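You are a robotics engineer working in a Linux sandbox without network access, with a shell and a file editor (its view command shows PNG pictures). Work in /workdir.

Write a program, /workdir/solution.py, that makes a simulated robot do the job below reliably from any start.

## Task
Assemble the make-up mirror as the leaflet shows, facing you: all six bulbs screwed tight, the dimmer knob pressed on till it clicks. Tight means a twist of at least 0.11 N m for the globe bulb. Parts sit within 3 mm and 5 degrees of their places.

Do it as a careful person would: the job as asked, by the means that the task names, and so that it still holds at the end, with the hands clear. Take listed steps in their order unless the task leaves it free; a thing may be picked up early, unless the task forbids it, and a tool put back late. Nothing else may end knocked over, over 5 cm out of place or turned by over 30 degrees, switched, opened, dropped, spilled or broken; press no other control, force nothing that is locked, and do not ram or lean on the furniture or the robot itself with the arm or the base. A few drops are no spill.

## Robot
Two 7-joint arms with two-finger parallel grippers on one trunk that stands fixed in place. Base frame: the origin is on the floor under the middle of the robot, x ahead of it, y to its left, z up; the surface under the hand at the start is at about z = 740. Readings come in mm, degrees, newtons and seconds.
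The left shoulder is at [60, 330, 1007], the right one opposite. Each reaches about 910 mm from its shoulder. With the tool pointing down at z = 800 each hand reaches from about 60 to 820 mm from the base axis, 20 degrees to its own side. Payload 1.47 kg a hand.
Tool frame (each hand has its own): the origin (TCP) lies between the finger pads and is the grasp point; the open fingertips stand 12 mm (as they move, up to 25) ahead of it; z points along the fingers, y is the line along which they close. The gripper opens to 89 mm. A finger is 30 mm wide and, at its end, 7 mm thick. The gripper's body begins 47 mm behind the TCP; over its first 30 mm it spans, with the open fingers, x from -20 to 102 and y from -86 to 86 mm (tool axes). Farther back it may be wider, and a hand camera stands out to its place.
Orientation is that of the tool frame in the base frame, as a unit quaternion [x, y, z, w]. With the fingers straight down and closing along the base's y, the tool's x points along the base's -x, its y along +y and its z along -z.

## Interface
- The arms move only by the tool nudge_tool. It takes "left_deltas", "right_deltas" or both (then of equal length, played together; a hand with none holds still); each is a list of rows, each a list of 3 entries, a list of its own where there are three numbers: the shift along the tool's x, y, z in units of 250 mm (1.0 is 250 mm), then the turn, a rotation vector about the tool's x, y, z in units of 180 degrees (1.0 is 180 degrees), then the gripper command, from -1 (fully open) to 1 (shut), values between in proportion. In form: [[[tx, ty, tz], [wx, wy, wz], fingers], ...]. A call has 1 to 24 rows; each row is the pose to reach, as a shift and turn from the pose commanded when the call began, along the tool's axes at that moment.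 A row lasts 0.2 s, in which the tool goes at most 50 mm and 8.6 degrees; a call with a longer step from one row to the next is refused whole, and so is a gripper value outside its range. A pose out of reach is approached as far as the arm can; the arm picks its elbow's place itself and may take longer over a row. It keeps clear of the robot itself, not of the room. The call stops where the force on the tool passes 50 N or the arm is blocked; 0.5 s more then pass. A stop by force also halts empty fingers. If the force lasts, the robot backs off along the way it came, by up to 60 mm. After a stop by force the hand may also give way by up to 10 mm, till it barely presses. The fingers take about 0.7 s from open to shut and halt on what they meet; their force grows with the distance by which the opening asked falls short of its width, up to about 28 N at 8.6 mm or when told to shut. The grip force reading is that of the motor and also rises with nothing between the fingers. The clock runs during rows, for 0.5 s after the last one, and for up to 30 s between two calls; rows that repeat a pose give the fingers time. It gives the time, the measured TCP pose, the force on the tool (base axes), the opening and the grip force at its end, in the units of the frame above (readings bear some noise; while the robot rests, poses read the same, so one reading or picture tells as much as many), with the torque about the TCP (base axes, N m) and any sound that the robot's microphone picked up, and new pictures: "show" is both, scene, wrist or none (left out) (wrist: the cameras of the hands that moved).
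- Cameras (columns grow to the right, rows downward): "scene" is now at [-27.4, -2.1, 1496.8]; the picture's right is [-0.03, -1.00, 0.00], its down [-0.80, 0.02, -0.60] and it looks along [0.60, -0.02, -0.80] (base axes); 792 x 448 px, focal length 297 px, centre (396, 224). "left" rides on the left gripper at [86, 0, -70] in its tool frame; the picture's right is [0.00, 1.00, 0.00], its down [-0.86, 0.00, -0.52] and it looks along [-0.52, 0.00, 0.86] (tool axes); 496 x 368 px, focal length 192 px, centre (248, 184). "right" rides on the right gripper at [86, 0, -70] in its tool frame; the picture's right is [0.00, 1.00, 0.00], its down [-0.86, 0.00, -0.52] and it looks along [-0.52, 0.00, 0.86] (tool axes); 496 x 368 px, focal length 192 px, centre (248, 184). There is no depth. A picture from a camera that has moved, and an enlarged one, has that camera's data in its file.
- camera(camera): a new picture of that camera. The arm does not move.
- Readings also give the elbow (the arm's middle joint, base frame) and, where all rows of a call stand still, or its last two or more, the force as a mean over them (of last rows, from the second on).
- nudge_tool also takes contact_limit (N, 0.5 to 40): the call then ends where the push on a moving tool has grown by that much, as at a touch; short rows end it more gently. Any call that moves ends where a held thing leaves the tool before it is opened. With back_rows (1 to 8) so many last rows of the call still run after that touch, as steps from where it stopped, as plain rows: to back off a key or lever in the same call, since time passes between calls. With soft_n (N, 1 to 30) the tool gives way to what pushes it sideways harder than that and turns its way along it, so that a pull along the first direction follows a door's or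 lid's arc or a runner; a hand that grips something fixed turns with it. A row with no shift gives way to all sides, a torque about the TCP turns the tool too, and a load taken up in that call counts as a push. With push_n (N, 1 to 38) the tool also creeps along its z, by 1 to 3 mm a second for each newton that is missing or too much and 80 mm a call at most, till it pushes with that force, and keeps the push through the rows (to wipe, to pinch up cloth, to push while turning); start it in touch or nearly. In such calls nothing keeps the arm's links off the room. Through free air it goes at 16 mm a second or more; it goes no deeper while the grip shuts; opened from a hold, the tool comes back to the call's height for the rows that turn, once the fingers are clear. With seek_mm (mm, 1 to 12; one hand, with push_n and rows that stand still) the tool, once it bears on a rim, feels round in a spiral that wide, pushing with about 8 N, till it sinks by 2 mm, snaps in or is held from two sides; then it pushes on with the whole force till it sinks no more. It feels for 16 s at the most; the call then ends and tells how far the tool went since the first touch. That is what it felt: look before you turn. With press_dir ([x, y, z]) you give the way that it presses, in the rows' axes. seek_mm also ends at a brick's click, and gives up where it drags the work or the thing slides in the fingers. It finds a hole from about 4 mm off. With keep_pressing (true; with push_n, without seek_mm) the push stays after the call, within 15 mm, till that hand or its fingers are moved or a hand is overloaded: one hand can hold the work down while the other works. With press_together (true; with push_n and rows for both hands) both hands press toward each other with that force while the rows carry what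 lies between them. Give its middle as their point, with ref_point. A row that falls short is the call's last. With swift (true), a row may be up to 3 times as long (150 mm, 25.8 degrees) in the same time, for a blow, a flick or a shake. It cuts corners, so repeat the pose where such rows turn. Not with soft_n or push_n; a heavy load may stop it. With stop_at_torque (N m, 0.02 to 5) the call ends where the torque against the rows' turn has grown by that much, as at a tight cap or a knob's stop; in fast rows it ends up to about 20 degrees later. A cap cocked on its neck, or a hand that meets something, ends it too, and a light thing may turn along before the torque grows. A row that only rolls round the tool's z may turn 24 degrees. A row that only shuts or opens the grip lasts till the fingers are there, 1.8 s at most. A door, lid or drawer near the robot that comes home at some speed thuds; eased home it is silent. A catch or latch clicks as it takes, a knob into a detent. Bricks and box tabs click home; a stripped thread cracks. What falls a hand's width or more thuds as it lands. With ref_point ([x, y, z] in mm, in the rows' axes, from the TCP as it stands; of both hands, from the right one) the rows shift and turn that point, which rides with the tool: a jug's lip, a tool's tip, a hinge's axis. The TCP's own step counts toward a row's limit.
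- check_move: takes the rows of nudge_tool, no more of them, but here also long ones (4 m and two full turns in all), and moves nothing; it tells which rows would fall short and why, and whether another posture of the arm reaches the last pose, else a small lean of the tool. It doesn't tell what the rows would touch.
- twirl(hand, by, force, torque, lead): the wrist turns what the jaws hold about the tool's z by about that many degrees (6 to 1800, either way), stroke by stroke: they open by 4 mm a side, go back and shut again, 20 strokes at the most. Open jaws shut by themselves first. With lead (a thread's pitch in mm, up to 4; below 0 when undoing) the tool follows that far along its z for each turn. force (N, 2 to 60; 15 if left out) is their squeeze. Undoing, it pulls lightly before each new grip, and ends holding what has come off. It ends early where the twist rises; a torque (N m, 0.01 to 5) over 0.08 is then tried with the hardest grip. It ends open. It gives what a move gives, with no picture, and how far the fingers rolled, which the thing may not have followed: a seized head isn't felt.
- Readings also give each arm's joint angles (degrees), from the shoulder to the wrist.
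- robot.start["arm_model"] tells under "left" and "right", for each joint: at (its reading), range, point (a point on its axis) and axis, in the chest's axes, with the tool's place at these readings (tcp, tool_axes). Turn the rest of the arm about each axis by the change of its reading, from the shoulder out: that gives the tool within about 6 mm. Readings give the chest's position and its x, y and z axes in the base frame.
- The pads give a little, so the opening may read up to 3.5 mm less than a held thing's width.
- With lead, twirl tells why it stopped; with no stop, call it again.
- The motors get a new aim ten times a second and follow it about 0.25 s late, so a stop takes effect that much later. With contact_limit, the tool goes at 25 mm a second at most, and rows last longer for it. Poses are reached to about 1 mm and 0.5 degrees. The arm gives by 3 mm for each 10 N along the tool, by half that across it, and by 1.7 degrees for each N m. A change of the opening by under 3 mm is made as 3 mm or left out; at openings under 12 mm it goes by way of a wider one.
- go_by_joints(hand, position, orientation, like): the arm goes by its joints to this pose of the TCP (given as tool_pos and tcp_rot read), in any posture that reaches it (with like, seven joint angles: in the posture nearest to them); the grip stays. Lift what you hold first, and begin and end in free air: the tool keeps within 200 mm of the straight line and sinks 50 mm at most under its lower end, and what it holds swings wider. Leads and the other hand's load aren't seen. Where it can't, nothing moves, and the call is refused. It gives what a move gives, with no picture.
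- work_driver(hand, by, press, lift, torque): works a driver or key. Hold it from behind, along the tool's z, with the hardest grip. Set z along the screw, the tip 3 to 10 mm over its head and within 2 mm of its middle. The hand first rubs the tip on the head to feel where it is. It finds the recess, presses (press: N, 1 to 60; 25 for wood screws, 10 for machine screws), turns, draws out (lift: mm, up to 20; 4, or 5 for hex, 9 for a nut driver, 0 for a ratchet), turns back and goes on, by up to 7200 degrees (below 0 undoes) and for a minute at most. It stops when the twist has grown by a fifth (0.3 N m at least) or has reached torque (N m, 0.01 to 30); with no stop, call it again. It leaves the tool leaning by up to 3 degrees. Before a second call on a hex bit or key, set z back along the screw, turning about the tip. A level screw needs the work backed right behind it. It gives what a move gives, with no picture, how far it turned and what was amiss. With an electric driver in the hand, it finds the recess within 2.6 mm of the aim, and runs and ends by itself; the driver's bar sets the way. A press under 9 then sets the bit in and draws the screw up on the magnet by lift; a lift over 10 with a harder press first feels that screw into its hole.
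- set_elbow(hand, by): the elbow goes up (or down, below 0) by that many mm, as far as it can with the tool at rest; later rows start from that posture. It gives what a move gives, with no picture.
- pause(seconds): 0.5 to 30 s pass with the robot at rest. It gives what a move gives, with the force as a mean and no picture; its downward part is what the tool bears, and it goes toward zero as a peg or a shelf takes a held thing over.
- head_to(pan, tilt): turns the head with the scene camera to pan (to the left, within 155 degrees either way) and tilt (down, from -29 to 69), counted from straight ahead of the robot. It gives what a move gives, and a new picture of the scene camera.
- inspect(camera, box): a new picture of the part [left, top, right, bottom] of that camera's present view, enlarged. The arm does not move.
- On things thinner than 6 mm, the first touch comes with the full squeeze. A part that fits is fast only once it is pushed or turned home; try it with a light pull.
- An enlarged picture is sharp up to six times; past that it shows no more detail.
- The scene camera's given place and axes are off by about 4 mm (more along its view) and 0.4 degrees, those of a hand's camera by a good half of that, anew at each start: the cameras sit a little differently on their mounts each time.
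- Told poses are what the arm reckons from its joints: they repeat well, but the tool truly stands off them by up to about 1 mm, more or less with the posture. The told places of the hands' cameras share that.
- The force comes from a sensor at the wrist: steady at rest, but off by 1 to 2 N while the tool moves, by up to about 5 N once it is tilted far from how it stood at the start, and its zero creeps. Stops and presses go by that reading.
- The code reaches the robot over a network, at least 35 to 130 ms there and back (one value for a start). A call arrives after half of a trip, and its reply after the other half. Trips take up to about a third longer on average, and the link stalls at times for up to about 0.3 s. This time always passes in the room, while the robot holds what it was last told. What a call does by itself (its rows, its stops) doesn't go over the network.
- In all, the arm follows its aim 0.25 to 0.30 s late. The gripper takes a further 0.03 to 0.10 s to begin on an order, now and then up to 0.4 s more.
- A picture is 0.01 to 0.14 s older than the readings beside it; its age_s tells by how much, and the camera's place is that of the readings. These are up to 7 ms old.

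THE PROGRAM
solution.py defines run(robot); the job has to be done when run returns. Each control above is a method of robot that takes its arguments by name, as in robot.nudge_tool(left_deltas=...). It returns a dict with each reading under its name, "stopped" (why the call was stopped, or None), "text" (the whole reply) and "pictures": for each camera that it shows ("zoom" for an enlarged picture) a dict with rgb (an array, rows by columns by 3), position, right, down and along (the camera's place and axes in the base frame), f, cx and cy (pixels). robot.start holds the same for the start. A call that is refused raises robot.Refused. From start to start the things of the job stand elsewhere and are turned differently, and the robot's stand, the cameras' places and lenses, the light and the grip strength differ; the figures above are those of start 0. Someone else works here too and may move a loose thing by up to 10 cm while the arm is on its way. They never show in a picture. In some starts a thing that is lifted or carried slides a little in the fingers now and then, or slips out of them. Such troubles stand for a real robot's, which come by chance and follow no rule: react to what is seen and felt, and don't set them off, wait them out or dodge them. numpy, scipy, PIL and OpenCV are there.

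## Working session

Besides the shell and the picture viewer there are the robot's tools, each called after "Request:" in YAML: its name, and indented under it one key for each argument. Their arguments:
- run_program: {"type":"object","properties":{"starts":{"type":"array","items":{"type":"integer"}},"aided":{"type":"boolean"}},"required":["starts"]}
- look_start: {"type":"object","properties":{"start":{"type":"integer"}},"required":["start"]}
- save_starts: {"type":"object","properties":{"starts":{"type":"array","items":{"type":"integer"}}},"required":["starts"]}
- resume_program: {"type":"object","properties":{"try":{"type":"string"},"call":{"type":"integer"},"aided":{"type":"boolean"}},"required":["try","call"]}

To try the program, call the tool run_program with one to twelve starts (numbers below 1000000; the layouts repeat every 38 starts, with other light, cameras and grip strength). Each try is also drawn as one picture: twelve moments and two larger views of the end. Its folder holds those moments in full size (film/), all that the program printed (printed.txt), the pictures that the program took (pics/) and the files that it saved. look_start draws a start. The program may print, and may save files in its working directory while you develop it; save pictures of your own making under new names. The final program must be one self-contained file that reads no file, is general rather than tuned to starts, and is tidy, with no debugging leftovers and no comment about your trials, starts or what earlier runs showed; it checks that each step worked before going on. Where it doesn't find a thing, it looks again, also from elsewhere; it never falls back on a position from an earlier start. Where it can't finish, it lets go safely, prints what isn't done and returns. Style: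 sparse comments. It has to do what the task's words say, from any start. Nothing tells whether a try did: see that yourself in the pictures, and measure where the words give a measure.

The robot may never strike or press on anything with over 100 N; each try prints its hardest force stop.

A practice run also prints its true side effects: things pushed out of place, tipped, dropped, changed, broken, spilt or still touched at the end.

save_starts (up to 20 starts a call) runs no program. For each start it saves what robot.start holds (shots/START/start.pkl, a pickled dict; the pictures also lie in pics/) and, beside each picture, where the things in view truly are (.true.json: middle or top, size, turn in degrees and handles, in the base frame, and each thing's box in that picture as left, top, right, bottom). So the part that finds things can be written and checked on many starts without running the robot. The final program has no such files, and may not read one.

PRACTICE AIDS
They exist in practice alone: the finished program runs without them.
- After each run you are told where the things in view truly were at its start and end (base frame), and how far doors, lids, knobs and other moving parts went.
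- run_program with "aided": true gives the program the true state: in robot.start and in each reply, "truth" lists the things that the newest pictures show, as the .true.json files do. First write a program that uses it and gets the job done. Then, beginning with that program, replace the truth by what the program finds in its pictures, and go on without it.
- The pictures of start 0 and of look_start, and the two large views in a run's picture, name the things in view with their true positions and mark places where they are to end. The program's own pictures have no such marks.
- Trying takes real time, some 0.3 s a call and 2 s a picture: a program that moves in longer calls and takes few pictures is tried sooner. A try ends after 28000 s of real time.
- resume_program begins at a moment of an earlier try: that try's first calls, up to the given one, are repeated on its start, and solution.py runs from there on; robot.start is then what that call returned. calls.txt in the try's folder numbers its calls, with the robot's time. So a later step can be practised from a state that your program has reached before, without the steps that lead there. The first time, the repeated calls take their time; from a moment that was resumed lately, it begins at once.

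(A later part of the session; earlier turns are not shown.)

Request:
run_program:
  starts: [570,571,583,585,586,588,589,591,592,594,595,596]
  aided: true

```text
start 570: the program ran to its end; ended at 1180 s after 759 calls; force stops 0; side effects: none; picture: runs/055_start570/film.png
truly, at the start (base frame, mm): mirror foot middle [672.0, 16.0, 767.0], turned -113.0 degrees; mirror frame middle [435.0, 36.0, 789.0], turned -2.0 degrees; ring dish middle [582.0, 330.0, 761.0], turned -88.0 degrees; dimmer knob middle [565.0, -215.0, 757.0], turned -179.0 degrees; globe bulb middle [352.0, 247.0, 756.0], turned 23.0 degrees; globe bulb middle [514.0, 334.0, 764.0], turned -65.0 degrees; globe bulb middle [576.0, 245.0, 766.0], turned 118.0 degrees; globe bulb middle [625.0, -181.0, 764.0], turned 157.0 degrees; globe bulb middle [554.0, -101.0, 756.0], turned 68.0 degrees; globe bulb middle [386.0, -377.0, 756.0], turned 124.0 degrees; frame rest middle [434.0, 32.0, 756.0], turned -92.0 degrees; black bulb board middle [555.0, -235.0, 750.0], turned -90.0 degrees; grey bulb board middle [554.0, 299.0, 750.0], turned -88.0 degrees; bulb mirror leaflet middle [815.0, 420.0, 873.0], turned -92.0 degrees
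truly, at the end (base frame, mm): mirror foot middle [606.0, 15.0, 767.0], turned -90.0 degrees; mirror frame middle [628.0, 15.0, 913.0], turned -90.0 degrees; ring dish middle [588.0, 75.0, 773.0], turned -157.0 degrees; dimmer knob middle [585.0, -51.0, 770.0], turned -89.0 degrees; globe bulb middle [593.0, 89.0, 854.0], turned 90.0 degrees; globe bulb middle [593.0, 89.0, 1034.0], turned -90.0 degrees; globe bulb middle [593.0, 89.0, 944.0], turned 90.0 degrees; globe bulb middle [594.0, -59.0, 944.0], turned -92.0 degrees; globe bulb middle [594.0, -59.0, 854.0], turned 90.0 degrees; globe bulb middle [594.0, -59.0, 1034.0], turned 90.0 degrees; grey bulb board middle [554.0, 299.0, 750.0], turned -88.0 degrees
Setback: stopped (right hand): the held thing left the tool; the commanded pose is now the measured one.
setbacks 1 fitted 10 tight 6 cpu 226

start 571: the program ran to its end; ended at 1256 s after 797 calls; force stops 0; side effects: none; picture: runs/055_start571/film.png
truly, at the start (base frame, mm): mirror foot middle [663.0, -140.0, 767.0], turned -100.0 degrees; mirror frame middle [418.0, -119.0, 789.0], turned 6.0 degrees; ring dish middle [587.0, 183.0, 761.0], turned -92.0 degrees; dimmer knob middle [463.0, -446.0, 757.0], turned -100.0 degrees; globe bulb middle [481.0, 162.0, 764.0], turned 23.0 degrees; globe bulb middle [596.0, 86.0, 769.0], turned 93.0 degrees; globe bulb middle [665.0, 191.0, 764.0], turned -71.0 degrees; globe bulb middle [413.0, -366.0, 761.0], turned 119.0 degrees; globe bulb middle [492.0, -366.0, 767.0], turned 146.0 degrees; globe bulb middle [622.0, -347.0, 764.0], turned 70.0 degrees; grey bulb board middle [556.0, 155.0, 750.0], turned -92.0 degrees; frame rest middle [418.0, -123.0, 756.0], turned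 -84.0 degrees; black bulb board middle [531.0, -401.0, 750.0], turned -95.0 degrees; bulb mirror leaflet middle [876.0, 172.0, 873.0], turned -97.0 degrees
truly, at the end (base frame, mm): mirror foot middle [587.0, -74.0, 767.0], turned -90.0 degrees; mirror frame middle [609.0, -74.0, 913.0], turned -90.0 degrees; ring dish middle [570.0, -15.0, 773.0], turned -142.0 degrees; dimmer knob middle [565.0, -140.0, 770.0], turned -92.0 degrees; globe bulb middle [575.0, 0.0, 854.0], turned 90.0 degrees; globe bulb middle [575.0, 0.0, 944.0], turned -90.0 degrees; globe bulb middle [575.0, 0.0, 1034.0], turned 90.0 degrees; globe bulb middle [574.0, -148.0, 854.0], turned 90.0 degrees; globe bulb middle [574.0, -148.0, 1034.0], turned 90.0 degrees; globe bulb middle [574.0, -148.0, 944.0], turned 90.0 degrees; black bulb board middle [532.0, -400.0, 750.0], turned -95.0 degrees; frame rest middle [418.0, -123.0, 756.0], turned -84.0 degrees
Setback: the foot is not where it was.
Setback: the fingers met something by the bulb.
setbacks 2 fitted 10 tight 6 cpu 217

start 583: the program ran to its end; ended at 763 s after 487 calls; force stops 0; side effects: none; picture: runs/055_start583/film.png
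truly, at the start (base frame, mm): mirror foot middle [697.0, -100.0, 767.0], turned -8.0 degrees; mirror frame middle [437.0, -56.0, 789.0], turned -1.0 degrees; ring dish middle [604.0, 277.0, 763.0], turned 19.0 degrees; dimmer knob middle [463.0, -399.0, 757.0], turned 143.0 degrees; globe bulb middle [686.0, 274.0, 756.0], turned 26.0 degrees; globe bulb middle [522.0, 282.0, 764.0], turned -29.0 degrees; globe bulb middle [503.0, 185.0, 764.0], turned -94.0 degrees; globe bulb middle [455.0, -252.0, 759.0], turned 113.0 degrees; globe bulb middle [642.0, -369.0, 764.0], turned 21.0 degrees; globe bulb middle [560.0, -364.0, 764.0], turned 95.0 degrees; black bulb board middle [542.0, -333.0, 750.0], turned -83.0 degrees; frame rest middle [437.0, -60.0, 756.0], turned -91.0 degrees; grey bulb board middle [547.0, 236.0, 750.0], turned -106.0 degrees
truly, at the end (base frame, mm): mirror foot middle [607.0, -40.0, 767.0], turned -90.0 degrees; mirror frame middle [437.0, -56.0, 789.0], turned -1.0 degrees; ring dish middle [590.0, 20.0, 773.0], turned 9.0 degrees; dimmer knob middle [585.0, -106.0, 770.0], turned -92.0 degrees; globe bulb middle [703.0, 267.0, 756.0], turned 125.0 degrees; globe bulb middle [526.0, 212.0, 778.0], turned 42.0 degrees; globe bulb middle [584.0, 195.0, 778.0], turned 88.0 degrees; globe bulb middle [464.0, -309.0, 778.0], turned 17.0 degrees; globe bulb middle [523.0, -304.0, 778.0], turned 36.0 degrees; globe bulb middle [582.0, -295.0, 778.0], turned 161.0 degrees; black bulb board middle [542.0, -331.0, 750.0], turned -83.0 degrees; grey bulb board middle [548.0, 236.0, 750.0], turned -106.0 degrees
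Setback: the foot is not where it was.
Setback: the foot is not where it was.
Setback: the foot is not where it was.
Setback: the foot is not where it was.
Setback: the frame is not where it was.
Setback: the foot is not where it was.
Setback: the foot is not where it was.
Setback: the foot is not where it was.
Setback: no foot is to be seen.
Setback: the foot is not where it was.
setbacks 10 fitted 2 tight 0 cpu 220

start 585: the program ran to its end; ended at 1129 s after 724 calls; force stops 0; side effects: none; picture: runs/055_start585/film.png
truly, at the start (base frame, mm): mirror foot middle [682.0, 60.0, 767.0], turned -9.0 degrees; mirror frame middle [431.0, 35.0, 789.0], turned -6.0 degrees; ring dish middle [585.0, 335.0, 761.0], turned -90.0 degrees; dimmer knob middle [497.0, -278.0, 757.0], turned 122.0 degrees; globe bulb middle [580.0, 159.0, 756.0], turned 12.0 degrees; globe bulb middle [660.0, 362.0, 767.0], turned 68.0 degrees; globe bulb middle [500.0, 334.0, 764.0], turned -73.0 degrees; globe bulb middle [512.0, -198.0, 765.0], turned -57.0 degrees; globe bulb middle [616.0, -282.0, 764.0], turned 126.0 degrees; globe bulb middle [593.0, -64.0, 756.0], turned 180.0 degrees; frame rest middle [430.0, 31.0, 756.0], turned -96.0 degrees; black bulb board middle [557.0, -253.0, 750.0], turned -91.0 degrees; grey bulb board middle [555.0, 305.0, 750.0], turned -90.0 degrees
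truly, at the end (base frame, mm): mirror foot middle [602.0, 8.0, 767.0], turned -90.0 degrees; mirror frame middle [624.0, 8.0, 913.0], turned -90.0 degrees; ring dish middle [584.0, 67.0, 773.0], turned -141.0 degrees; dimmer knob middle [580.0, -58.0, 770.0], turned -89.0 degrees; globe bulb middle [590.0, 82.0, 854.0], turned -90.0 degrees; globe bulb middle [590.0, 82.0, 1034.0], turned 90.0 degrees; globe bulb middle [590.0, 82.0, 944.0], turned -90.0 degrees; globe bulb middle [589.0, -66.0, 944.0], turned 89.0 degrees; globe bulb middle [589.0, -66.0, 854.0], turned 90.0 degrees; globe bulb middle [589.0, -66.0, 1034.0], turned -90.0 degrees; grey bulb board middle [555.0, 306.0, 750.0], turned -90.0 degrees; black bulb board middle [557.0, -253.0, 750.0], turned -91.0 degrees
setbacks 0 fitted 10 tight 6 cpu 205

start 586: the program ran to its end; ended at 1240 s after 767 calls; force stops 0; side effects: none; picture: runs/055_start586/film.png
truly, at the start (base frame, mm): mirror foot middle [691.0, -126.0, 767.0], turned -7.0 degrees; mirror frame middle [406.0, -109.0, 789.0], turned 1.0 degrees; ring dish middle [565.0, 202.0, 761.0], turned 116.0 degrees; dimmer knob middle [569.0, -402.0, 757.0], turned 6.0 degrees; globe bulb middle [537.0, 100.0, 767.0], turned 93.0 degrees; globe bulb middle [414.0, 175.0, 756.0], turned -163.0 degrees; globe bulb middle [679.0, 64.0, 766.0], turned 134.0 degrees; globe bulb middle [480.0, -316.0, 764.0], turned 18.0 degrees; globe bulb middle [675.0, -363.0, 761.0], turned -55.0 degrees; globe bulb middle [637.0, -430.0, 765.0], turned 24.0 degrees; frame rest middle [406.0, -113.0, 756.0], turned -89.0 degrees; black bulb board middle [555.0, -385.0, 750.0], turned -90.0 degrees; grey bulb board middle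 [555.0, 155.0, 750.0], turned -90.0 degrees
truly, at the end (base frame, mm): mirror foot middle [576.0, -90.0, 767.0], turned -90.0 degrees; mirror frame middle [597.0, -89.0, 913.0], turned -90.0 degrees; ring dish middle [558.0, -30.0, 773.0], turned 66.0 degrees; dimmer knob middle [554.0, -156.0, 770.0], turned -91.0 degrees; globe bulb middle [563.0, -15.0, 854.0], turned 90.0 degrees; globe bulb middle [563.0, -15.0, 944.0], turned 90.0 degrees; globe bulb middle [563.0, -15.0, 1034.0], turned -90.0 degrees; globe bulb middle [564.0, -163.0, 854.0], turned 90.0 degrees; globe bulb middle [563.0, -163.0, 1034.0], turned 90.0 degrees; globe bulb middle [563.0, -163.0, 944.0], turned 90.0 degrees; black bulb board middle [554.0, -385.0, 750.0], turned -90.0 degrees; frame rest middle [406.0, -113.0, 756.0], turned -89.0 degrees
setbacks 0 fitted 10 tight 6 cpu 212

start 588: the program ran to its end; ended at 1166 s after 754 calls; force stops 0; side effects: none; picture: runs/055_start588/film.png
truly, at the start (base frame, mm): mirror foot middle [633.0, 33.0, 767.0], turned -89.0 degrees; mirror frame middle [431.0, 28.0, 789.0], turned 5.0 degrees; ring dish middle [636.0, 353.0, 761.0], turned -20.0 degrees; dimmer knob middle [682.0, -252.0, 749.0], turned -62.0 degrees; globe bulb middle [493.0, 265.0, 764.0], turned 117.0 degrees; globe bulb middle [719.0, 223.0, 756.0], turned -50.0 degrees; globe bulb middle [607.0, 253.0, 764.0], turned 22.0 degrees; globe bulb middle [389.0, -180.0, 759.0], turned -55.0 degrees; globe bulb middle [733.0, -88.0, 756.0], turned -112.0 degrees; globe bulb middle [579.0, -268.0, 764.0], turned -172.0 degrees; grey bulb board middle [552.0, 311.0, 750.0], turned -93.0 degrees; frame rest middle [431.0, 24.0, 756.0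], turned -85.0 degrees; black bulb board middle [555.0, -235.0, 750.0], turned -90.0 degrees
truly, at the end (base frame, mm): mirror foot middle [609.0, 18.0, 767.0], turned -90.0 degrees; mirror frame middle [630.0, 18.0, 913.0], turned -90.0 degrees; ring dish middle [591.0, 78.0, 773.0], turned -49.0 degrees; dimmer knob middle [587.0, -48.0, 770.0], turned -91.0 degrees; globe bulb middle [596.0, 92.0, 854.0], turned 91.0 degrees; globe bulb middle [596.0, 92.0, 944.0], turned -90.0 degrees; globe bulb middle [596.0, 92.0, 1034.0], turned 90.0 degrees; globe bulb middle [597.0, -56.0, 1034.0], turned -90.0 degrees; globe bulb middle [597.0, -56.0, 944.0], turned -90.0 degrees; globe bulb middle [597.0, -56.0, 854.0], turned 90.0 degrees; grey bulb board middle [552.0, 311.0, 750.0], turned -93.0 degrees; black bulb board middle [554.0, -236.0, 750.0], turned -90.0 degrees
setbacks 0 fitted 10 tight 6 cpu 213

start 589: the program ran to its end; ended at 1189 s after 763 calls; force stops 0; side effects: none; picture: runs/055_start589/film.png
truly, at the start (base frame, mm): mirror foot middle [577.0, 117.0, 767.0], turned -90.0 degrees; mirror frame middle [370.0, 42.0, 789.0], turned 1.0 degrees; ring dish middle [494.0, 367.0, 761.0], turned -151.0 degrees; dimmer knob middle [590.0, -182.0, 757.0], turned 82.0 degrees; globe bulb middle [369.0, 315.0, 760.0], turned 138.0 degrees; globe bulb middle [641.0, 261.0, 759.0], turned -20.0 degrees; globe bulb middle [556.0, 313.0, 764.0], turned 180.0 degrees; globe bulb middle [425.0, -178.0, 765.0], turned -166.0 degrees; globe bulb middle [521.0, -176.0, 767.0], turned -75.0 degrees; globe bulb middle [436.0, -260.0, 764.0], turned 97.0 degrees; frame rest middle [371.0, 38.0, 756.0], turned -89.0 degrees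; grey bulb board middle [491.0, 325.0, 750.0], turned -96.0 degrees; black bulb board middle [507.0, -231.0, 750.0], turned -83.0 degrees; bulb mirror leaflet middle [821.0, 313.0, 873.0], turned -93.0 degrees
truly, at the end (base frame, mm): mirror foot middle [537.0, 12.0, 767.0], turned -90.0 degrees; mirror frame middle [559.0, 12.0, 913.0], turned -90.0 degrees; ring dish middle [519.0, 72.0, 773.0], turned 139.0 degrees; dimmer knob middle [515.0, -54.0, 770.0], turned -90.0 degrees; globe bulb middle [525.0, 86.0, 1034.0], turned -90.0 degrees; globe bulb middle [525.0, 86.0, 944.0], turned 90.0 degrees; globe bulb middle [525.0, 86.0, 854.0], turned 90.0 degrees; globe bulb middle [525.0, -62.0, 854.0], turned -90.0 degrees; globe bulb middle [525.0, -62.0, 1034.0], turned -90.0 degrees; globe bulb middle [525.0, -62.0, 944.0], turned -90.0 degrees; grey bulb board middle [492.0, 325.0, 750.0], turned -96.0 degrees; black bulb board middle [503.0, -232.0, 750.0], turned -83.0 degrees
Setback: the fingers missed the knob.
setbacks 1 fitted 10 tight 6 cpu 223

start 591: the program ran to its end; ended at 1199 s after 754 calls; force stops 0; side effects: none; picture: runs/055_start591/film.png
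truly, at the start (base frame, mm): mirror foot middle [744.0, -135.0, 767.0], turned -135.0 degrees; mirror frame middle [483.0, -121.0, 789.0], turned 3.0 degrees; ring dish middle [624.0, 200.0, 761.0], turned -179.0 degrees; dimmer knob middle [685.0, -438.0, 757.0], turned 139.0 degrees; globe bulb middle [630.0, 93.0, 768.0], turned 95.0 degrees; globe bulb middle [655.0, 261.0, 756.0], turned -54.0 degrees; globe bulb middle [715.0, 60.0, 756.0], turned -114.0 degrees; globe bulb middle [595.0, -392.0, 764.0], turned -30.0 degrees; globe bulb middle [525.0, -427.0, 764.0], turned 100.0 degrees; globe bulb middle [726.0, -367.0, 760.0], turned 57.0 degrees; black bulb board middle [605.0, -385.0, 750.0], turned -90.0 degrees; frame rest middle [483.0, -124.0, 756.0], turned -87.0 degrees; pyjama shorts middle [756.0, -617.0, 774.0], its own corners (two of the hem, then the upper outer ends) [[766.0, -571.0, 741.0], [637.0, -580.0, 741.0], [638.0, -684.0, 745.0], [786.0, -710.0, 742.0]], the middle of its top edge [680.0, -637.0, 741.0], 18% lying open
truly, at the end (base frame, mm): mirror foot middle [651.0, -79.0, 767.0], turned -91.0 degrees; mirror frame middle [672.0, -79.0, 913.0], turned -91.0 degrees; ring dish middle [633.0, -19.0, 773.0], turned -169.0 degrees; dimmer knob middle [628.0, -144.0, 770.0], turned -90.0 degrees; globe bulb middle [639.0, -4.0, 854.0], turned 89.0 degrees; globe bulb middle [639.0, -4.0, 1034.0], turned 89.0 degrees; globe bulb middle [639.0, -4.0, 944.0], turned 89.0 degrees; globe bulb middle [638.0, -152.0, 854.0], turned 89.0 degrees; globe bulb middle [637.0, -152.0, 1034.0], turned 89.0 degrees; globe bulb middle [637.0, -152.0, 944.0], turned -91.0 degrees
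setbacks 0 fitted 10 tight 6 cpu 200

start 592: the program ran to its end; ended at 191 s after 151 calls; force stops 0; side effects: none; picture: runs/055_start592/film.png
truly, at the start (base frame, mm): mirror foot middle [740.0, -104.0, 767.0], turned -13.0 degrees; mirror frame middle [495.0, -61.0, 789.0], turned 0.0 degrees; ring dish middle [654.0, 246.0, 761.0], turned -154.0 degrees; dimmer knob middle [548.0, -371.0, 757.0], turned -3.0 degrees; globe bulb middle [664.0, 131.0, 764.0], turned -166.0 degrees; globe bulb middle [517.0, 202.0, 764.0], turned 137.0 degrees; globe bulb middle [594.0, 143.0, 764.0], turned 143.0 degrees; globe bulb middle [530.0, -263.0, 764.0], turned 0.0 degrees; globe bulb middle [715.0, -420.0, 760.0], turned -122.0 degrees; globe bulb middle [594.0, -276.0, 764.0], turned 6.0 degrees; grey bulb board middle [594.0, 199.0, 750.0], turned -87.0 degrees; frame rest middle [495.0, -65.0, 756.0], turned -90.0 degrees; black bulb board middle [605.0, -335.0, 750.0], turned -90.0 degrees
truly, at the end (base frame, mm): mirror foot middle [740.0, -104.0, 767.0], turned -13.0 degrees; mirror frame middle [495.0, -61.0, 789.0], turned 0.0 degrees; ring dish middle [654.0, 246.0, 761.0], turned -154.0 degrees; dimmer knob middle [548.0, -371.0, 757.0], turned -3.0 degrees; globe bulb middle [664.0, 131.0, 764.0], turned -166.0 degrees; globe bulb middle [517.0, 202.0, 764.0], turned 137.0 degrees; globe bulb middle [594.0, 143.0, 764.0], turned 143.0 degrees; globe bulb middle [530.0, -263.0, 764.0], turned 0.0 degrees; globe bulb middle [715.0, -420.0, 760.0], turned -122.0 degrees; globe bulb middle [594.0, -276.0, 764.0], turned 6.0 degrees
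Setback: the foot is not where it was.
Setback: the foot is not where it was.
Setback: the foot is not where it was.
Setback: the foot is not where it was.
Setback: the foot is not where it was.
Setback: the foot is not where it was.
setbacks 6 fitted 0 tight 0 cpu 68

start 594: the program ran to its end; ended at 1194 s after 750 calls; force stops 0; side effects: none; picture: runs/055_start594/film.png
truly, at the start (base frame, mm): mirror foot middle [691.0, -84.0, 767.0], turned 89.0 degrees; mirror frame middle [453.0, -63.0, 789.0], turned 1.0 degrees; ring dish middle [630.0, 289.0, 761.0], turned -82.0 degrees; dimmer knob middle [614.0, -398.0, 757.0], turned -87.0 degrees; globe bulb middle [526.0, 240.0, 764.0], turned 15.0 degrees; globe bulb middle [544.0, 158.0, 768.0], turned -111.0 degrees; globe bulb middle [559.0, 262.0, 764.0], turned -148.0 degrees; globe bulb middle [535.0, -402.0, 764.0], turned -61.0 degrees; globe bulb middle [737.0, -362.0, 756.0], turned 14.0 degrees; globe bulb middle [652.0, -311.0, 769.0], turned 48.0 degrees; frame rest middle [453.0, -67.0, 756.0], turned -89.0 degrees; grey bulb board middle [598.0, 238.0, 750.0], turned -76.0 degrees; black bulb board middle [593.0, -364.0, 750.0], turned -87.0 degrees
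truly, at the end (base frame, mm): mirror foot middle [623.0, -38.0, 767.0], turned -90.0 degrees; mirror frame middle [645.0, -39.0, 913.0], turned -90.0 degrees; ring dish middle [606.0, 21.0, 773.0], turned -32.0 degrees; dimmer knob middle [601.0, -104.0, 770.0], turned -89.0 degrees; globe bulb middle [611.0, 35.0, 1034.0], turned 90.0 degrees; globe bulb middle [611.0, 35.0, 854.0], turned 90.0 degrees; globe bulb middle [611.0, 35.0, 944.0], turned 90.0 degrees; globe bulb middle [611.0, -113.0, 854.0], turned 90.0 degrees; globe bulb middle [611.0, -113.0, 944.0], turned 90.0 degrees; globe bulb middle [611.0, -113.0, 1034.0], turned 90.0 degrees
Setback: a bulb does not go into its holder.
setbacks 1 fitted 10 tight 6 cpu 210

start 595: the program ran to its end; ended at 1146 s after 737 calls; force stops 0; side effects: none; picture: runs/055_start595/film.png
truly, at the start (base frame, mm): mirror foot middle [712.0, 20.0, 767.0], turned 72.0 degrees; mirror frame middle [482.0, 32.0, 789.0], turned -3.0 degrees; ring dish middle [633.0, 377.0, 761.0], turned -96.0 degrees; dimmer knob middle [522.0, -178.0, 757.0], turned -163.0 degrees; globe bulb middle [573.0, 293.0, 764.0], turned -36.0 degrees; globe bulb middle [547.0, 390.0, 764.0], turned -180.0 degrees; globe bulb middle [695.0, 274.0, 764.0], turned -46.0 degrees; globe bulb middle [559.0, -257.0, 764.0], turned 53.0 degrees; globe bulb middle [624.0, -249.0, 764.0], turned -17.0 degrees; globe bulb middle [680.0, -276.0, 764.0], turned -156.0 degrees; frame rest middle [482.0, 28.0, 756.0], turned -93.0 degrees; grey bulb board middle [601.0, 350.0, 750.0], turned -96.0 degrees; black bulb board middle [599.0, -231.0, 750.0], turned -86.0 degrees; bulb mirror leaflet middle [876.0, 378.0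, 873.0], turned -90.0 degrees
truly, at the end (base frame, mm): mirror foot middle [655.0, 17.0, 767.0], turned -90.0 degrees; mirror frame middle [676.0, 17.0, 913.0], turned -90.0 degrees; ring dish middle [637.0, 77.0, 773.0], turned -126.0 degrees; dimmer knob middle [633.0, -49.0, 770.0], turned -89.0 degrees; globe bulb middle [643.0, 91.0, 1034.0], turned -91.0 degrees; globe bulb middle [643.0, 91.0, 854.0], turned 90.0 degrees; globe bulb middle [643.0, 91.0, 944.0], turned 89.0 degrees; globe bulb middle [642.0, -57.0, 944.0], turned 90.0 degrees; globe bulb middle [643.0, -57.0, 854.0], turned 90.0 degrees; globe bulb middle [642.0, -57.0, 1034.0], turned -90.0 degrees
setbacks 0 fitted 10 tight 6 cpu 194

start 596: the program ran to its end; ended at 157 s after 106 calls; force stops 0; side effects: none; picture: runs/055_start596/film.png
truly, at the start (base frame, mm): mirror foot middle [700.0, -106.0, 767.0], turned 83.0 degrees; mirror frame middle [458.0, -71.0, 789.0], turned 3.0 degrees; ring dish middle [559.0, 256.0, 761.0], turned 78.0 degrees; dimmer knob middle [502.0, -288.0, 757.0], turned -168.0 degrees; globe bulb middle [474.0, 221.0, 765.0], turned 96.0 degrees; globe bulb middle [629.0, 344.0, 756.0], turned 72.0 degrees; globe bulb middle [478.0, 271.0, 764.0], turned 11.0 degrees; globe bulb middle [635.0, -271.0, 765.0], turned 58.0 degrees; globe bulb middle [480.0, -343.0, 764.0], turned 28.0 degrees; globe bulb middle [657.0, -362.0, 764.0], turned -9.0 degrees; frame rest middle [458.0, -75.0, 756.0], turned -87.0 degrees; grey bulb board middle [555.0, 205.0, 750.0], turned -90.0 degrees; black bulb board middle [556.0, -335.0, 750.0], turned -89.0 degrees
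truly, at the end (base frame, mm): mirror foot middle [626.0, -25.0, 767.0], turned -90.0 degrees; mirror frame middle [458.0, -71.0, 789.0], turned 3.0 degrees; ring dish middle [559.0, 256.0, 761.0], turned 78.0 degrees; dimmer knob middle [604.0, -91.0, 770.0], turned -177.0 degrees; globe bulb middle [474.0, 221.0, 765.0], turned 96.0 degrees; globe bulb middle [629.0, 344.0, 756.0], turned 72.0 degrees; globe bulb middle [478.0, 271.0, 764.0], turned 11.0 degrees; globe bulb middle [635.0, -271.0, 765.0], turned 58.0 degrees; globe bulb middle [480.0, -343.0, 764.0], turned 28.0 degrees; globe bulb middle [657.0, -362.0, 764.0], turned -9.0 degrees; black bulb board middle [556.0, -335.0, 750.0], turned -89.0 degrees
Setback: a pose was out of reach.
Setback: a pose was out of reach.
Setback: a pose was out of reach.
Setback: a pose was out of reach.
Setback: a pose was out of reach.
Setback: a pose was out of reach.
Setback: a pose was out of reach.
setbacks 6 fitted 2 tight 0 cpu 31
```

```bash
cd /workdir; f(){ cut -c1-230 runs/$1/log.txt | sed 's/like=\[[^]]*\]//' ; }; echo == 592; f 055_start592 | sed 's/ q=\[[^]]*\]//' | grep -v "bulb \|go_b\|dish at\|knob at\|clear_hand" | sed -n 8,50p; echo == 596; f 055_start596 | grep -v "bulb " | awk '/install_knob/{p=1} p' | sed -n 1,60p
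```

```text
== 592
   mount [-1.16  0.51  0.04 -0.25 -0.22 -0.11]
    frame at [495.2 0.4 788.8] err [0.2 61.4 -0.2] yaw 179.9/0.0 tilt 0.0/0 (#32)
>> calibrate right
#41 t=53.5 nudg6 R  p=[494.9 -30.9 1020.8] F=[0.1 -0.2 0.4] T=[0.03 0.00 0.00] op=88.8 
#43 t=55.4 nudg6 R  p=[494.9 -30.7 1020.6] F=[-0.1 0.0 0.1] T=[-0.01 -0.01 0.00] op=88.8 
   mount [-1.44 -0.9   2.92 -0.28 -0.02  0.01]
    frame at [495.6 0.1 789.4] err [0.6 61.1 0.4] yaw -179.8/0.0 tilt 0.0/0 (#44)
>> survey
    frame at [496.3 -62.0 779.0] err [1.3 -1.0 -10.0] yaw 0.2/0.0 tilt 0.4/0 (#59)
    foot at [729.6 -103.4 767.0] err [-10.4 0.6 -0.0] yaw -12.0/-13.0 tilt 0.0/0 (#59)
== saved c59 at call 59
>> turn_foot
>> take right foot
#63 t=76.9 nudg2 R  p=[725.9 -119.7 845.4] F=[0.5 -0.2 0.3] T=[0.04 0.05 0.07] op=76.9 
!! take: the foot is not where it was
!! turn_foot: the foot is not where it was
Setback: the foot is not where it was.
>> survey
    frame at [496.3 -62.0 778.8] err [1.3 -1.0 -10.2] yaw 0.2/0.0 tilt 0.4/0 (#76)
    foot at [729.5 -103.3 766.9] err [-10.5 0.7 -0.1] yaw -12.0/-13.0 tilt 0.0/0 (#76)
== saved c76 at call 76
>> turn_foot
>> take right foot
!! take: the foot is not where it was
!! turn_foot: the foot is not where it was
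Setback: the foot is not where it was.
>> survey
    frame at [496.4 -62.0 778.9] err [1.4 -1.0 -10.1] yaw 0.2/0.0 tilt 0.4/0 (#94)
    foot at [729.4 -103.4 766.9] err [-10.6 0.6 -0.1] yaw -12.0/-13.0 tilt 0.0/0 (#94)
== saved c94 at call 94
>> turn_foot
>> take right foot
!! take: the foot is not where it was
!! turn_foot: the foot is not where it was
Setback: the foot is not where it was.
>> survey
    frame at [496.4 -62.0 778.8] err [1.4 -1.0 -10.2] yaw 0.2/0.0 tilt 0.4/0 (#110)
    foot at [729.4 -103.4 766.9] err [-10.6 0.6 -0.1] yaw -12.0/-13.0 tilt 0.0/0 (#110)
== saved c110 at call 110
>> turn_foot
>> take right foot
!! take: the foot is not where it was
!! turn_foot: the foot is not where it was
== 596
>> install_knob
>> see_round right knob
>> look_round right
#68 t=109.3 nudg8 R  p=[497.5 -251.8 910.8] F=[-1.0 -0.2 0.0] T=[0.02 -0.13 0.07] op=88.3 q=[80 11 -59 122 -23 63 118] 
    knob at [501.3 -287.7 757.0] err [-0.7 0.3 0.0] yaw 0.0/-168.0 tilt 0.0/0 (#70)
   upright True axis [-0.00 -0.00 1.00]
    knob at [501.3 -287.8 757.4] err [-0.7 0.2 0.4] yaw -167.8/-168.0 tilt 0.0/0 (#71)
>> take right knob
#72 t=115.5 nudg5 R  p=[519.6 -243.5 843.4] F=[-1.1 0.2 -0.1] T=[-0.04 -0.14 0.07] op=37.2 q=[66 33 -52 110 4 66 124] 
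#74 t=116.5 nudg1 R  p=[511.6 -260.9 810.7] F=[-0.8 0.4 -0.2] T=[-0.07 -0.11 0.07] op=37.2 q=[64 35 -51 114 5 60 123] 
#75 t=118.7 nudg8 R contact_limit=5 p=[507.9 -274.2 782.9] F=[-0.8 0.4 -0.2] T=[-0.07 -0.12 0.07] op=37.2 q=[62 37 -50 117 6 55 122] 
#76 t=119.8 nudg1 R  p=[507.9 -274.2 782.8] F=[-0.8 0.1 -0.2] T=[-0.03 -0.11 0.05] op=25.6 q=[63 37 -50 117 6 55 122] 
   grasp [5.6 0.8 21.6] axis [0.47 -0.00 -0.88] tool [-0.17 -0.44 -0.88]
#77 t=121.5 nudg5 R  p=[507.6 -274.0 837.4] F=[-0.9 0.1 -0.3] T=[-0.02 -0.12 0.06] op=25.6 q=[66 31 -54 116 1 62 123] 
>> check_hold right
   grasp [5.5 0.4 22.0] axis [0.48 -0.00 -0.88]
    knob at [501.5 -287.6 812.2] err [-0.5 0.4 0.2] yaw -83.3/-168.0 tilt 0.2/0 (#78)
#79 t=123.4 go_b R  off=1 p=[596.6 -163.8 873.0] F=[-1.1 0.4 -0.3] T=[-0.06 -0.15 0.07] op=25.6 q=[53 47 -41 77 4 83 132] 
#80 t=125.2 go_b R  off=2 p=[610.9 -76.7 870.7] F=[-0.5 0.6 -0.1] T=[-0.07 -0.07 0.06] op=25.6 q=[40 65 -28 37 8 105 140] 
#82 t=126.8 nudg4 R  p=[611.1 -77.9 822.7] F=[-0.7 0.4 -0.3] T=[-0.06 -0.09 0.06] op=25.6 q=[42 64 -28 46 8 96 141] 
>> check_hold right
   grasp [5.2 0.6 22.0] axis [0.48 -0.00 -0.88]
    knob at [603.4 -90.4 797.4] err [-0.6 1.6 -0.6] yaw -86.5/-174.0 tilt 0.3/0 (#83)
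#84 t=128.3 nudg3 R  p=[611.7 -78.1 812.2] F=[-0.8 0.6 -0.4] T=[-0.09 -0.09 0.07] op=25.6 q=[40 68 -28 41 10 99 144] 
>> check_hold right
   grasp [5.2 0.2 21.9] axis [0.49 -0.00 -0.87]
    knob at [603.5 -90.3 787.0] err [-0.5 1.7 -1.0] yaw -84.2/-178.0 tilt 0.5/0 (#85)
#86 t=129.5 nudg2 R  p=[612.4 -79.2 811.9] F=[-0.6 0.3 -0.3] T=[-0.07 -0.09 0.05] op=25.6 q=[34 76 -26 22 11 109 150] 
>> check_hold right
   grasp [4.5 0.3 23.2] axis [0.50 -0.00 -0.87]
    knob at [602.8 -90.6 785.4] err [-0.2 1.4 -1.6] yaw -99.8/176.0 tilt 0.7/1 (#87)
#88 t=132.6 nudg3 R  p=[611.7 -77.2 814.2] F=[-0.8 0.3 -0.2] T=[-0.05 -0.10 0.04] op=25.6 q=[41 67 -27 41 6 99 142] 
>> check_hold right
   grasp [4.6 0.7 22.6] axis [0.50 -0.00 -0.86]
    knob at [603.9 -90.0 788.4] err [-0.1 2.0 -1.6] yaw -80.7/-174.0 tilt 0.2/2 (#89)
#90 t=136.3 nudg14 R contact_limit=2.5 p=[612.8 -78.2 798.0] F=[-0.4 0.4 -0.4] T=[-0.06 -0.05 0.05] op=25.6 q=[35 80 -29 19 14 109 149] stopped in row 13 (right hand): the force on the tool changed by as much as was asked; the com
#91 t=138.6 nudg8 R push_n=12 p=[612.1 -77.9 795.2] F=[2.7 0.9 11.7] T=[-0.18 -0.05 0.09] op=25.6 q=[33 84 -29 11 14 112 150] 
#92 t=140.8 nudg8 R push_n=17 p=[612.3 -77.8 794.1] F=[3.5 1.0 15.8] T=[-0.22 0.00 0.13] op=25.6 q=[32 84 -29 11 14 112 150] heard: snap
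#94 t=142.5 nudg4 R  p=[611.1 -77.2 793.8] F=[3.5 1.1 15.8] T=[-0.24 0.00 0.07] op=25.6 q=[31 88 -30 3 13 114 146] 
#95 t=143.9 nudg1 R  p=[611.1 -77.3 793.7] F=[-0.4 0.3 -0.3] T=[-0.06 -0.05 0.02] op=37.2 q=[31 88 -30 3 13 114 146] 
#96 t=145.2 nudg3 R  p=[613.5 -67.5 804.9] F=[-0.8 0.7 -0.6] T=[-0.12 -0.09 0.06] op=37.6 q=[38 76 -28 25 11 106 144] right hand out of reach, approached as far as the arm can: row 2 (row 2: the arm is stretched; short by 18.0 mm 
!! install_knob: a pose was out of reach
Setback: a pose was out of reach.
>> clear_hand left
>> clear_hand right
#97 t=146.0 nudg5 R contact_limit=15 p=[613.6 -67.2 807.7] F=[-0.7 0.6 -0.3] T=[-0.09 -0.07 0.06] op=37.2 q=[37 76 -28 24 11 106 144] right hand out of reach, approached as far as the arm can: row 1 (row 1: the arm is stretched; s
!! clear_hand: a pose was out of reach
Setback: a pose was out of reach.
>> clear_hand left
>> clear_hand right
#98 t=147.0 nudg5 R contact_limit=15 p=[612.6 -66.0 809.8] F=[-0.7 0.4 -0.2] T=[-0.06 -0.10 0.04] op=37.6 q=[37 76 -28 24 11 107 144] right hand out of reach, approached as far as the arm can: row 1 (row 1: the arm is stretched; s
!! clear_hand: a pose was out of reach
Setback: a pose was out of reach.
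>> clear_hand left
>> clear_hand right
#99 t=147.9 nudg5 R contact_limit=15 p=[612.4 -65.4 811.6] F=[-0.7 0.3 -0.4] T=[-0.06 -0.08 0.05] op=37.2 q=[37 76 -28 24 10 107 144] right hand out of reach, approached as far as the arm can: row 1 (row 1: the arm is stretched; s
!! clear_hand: a pose was out of reach
Setback: a pose was out of reach.
>> clear_hand left
>> clear_hand right
```

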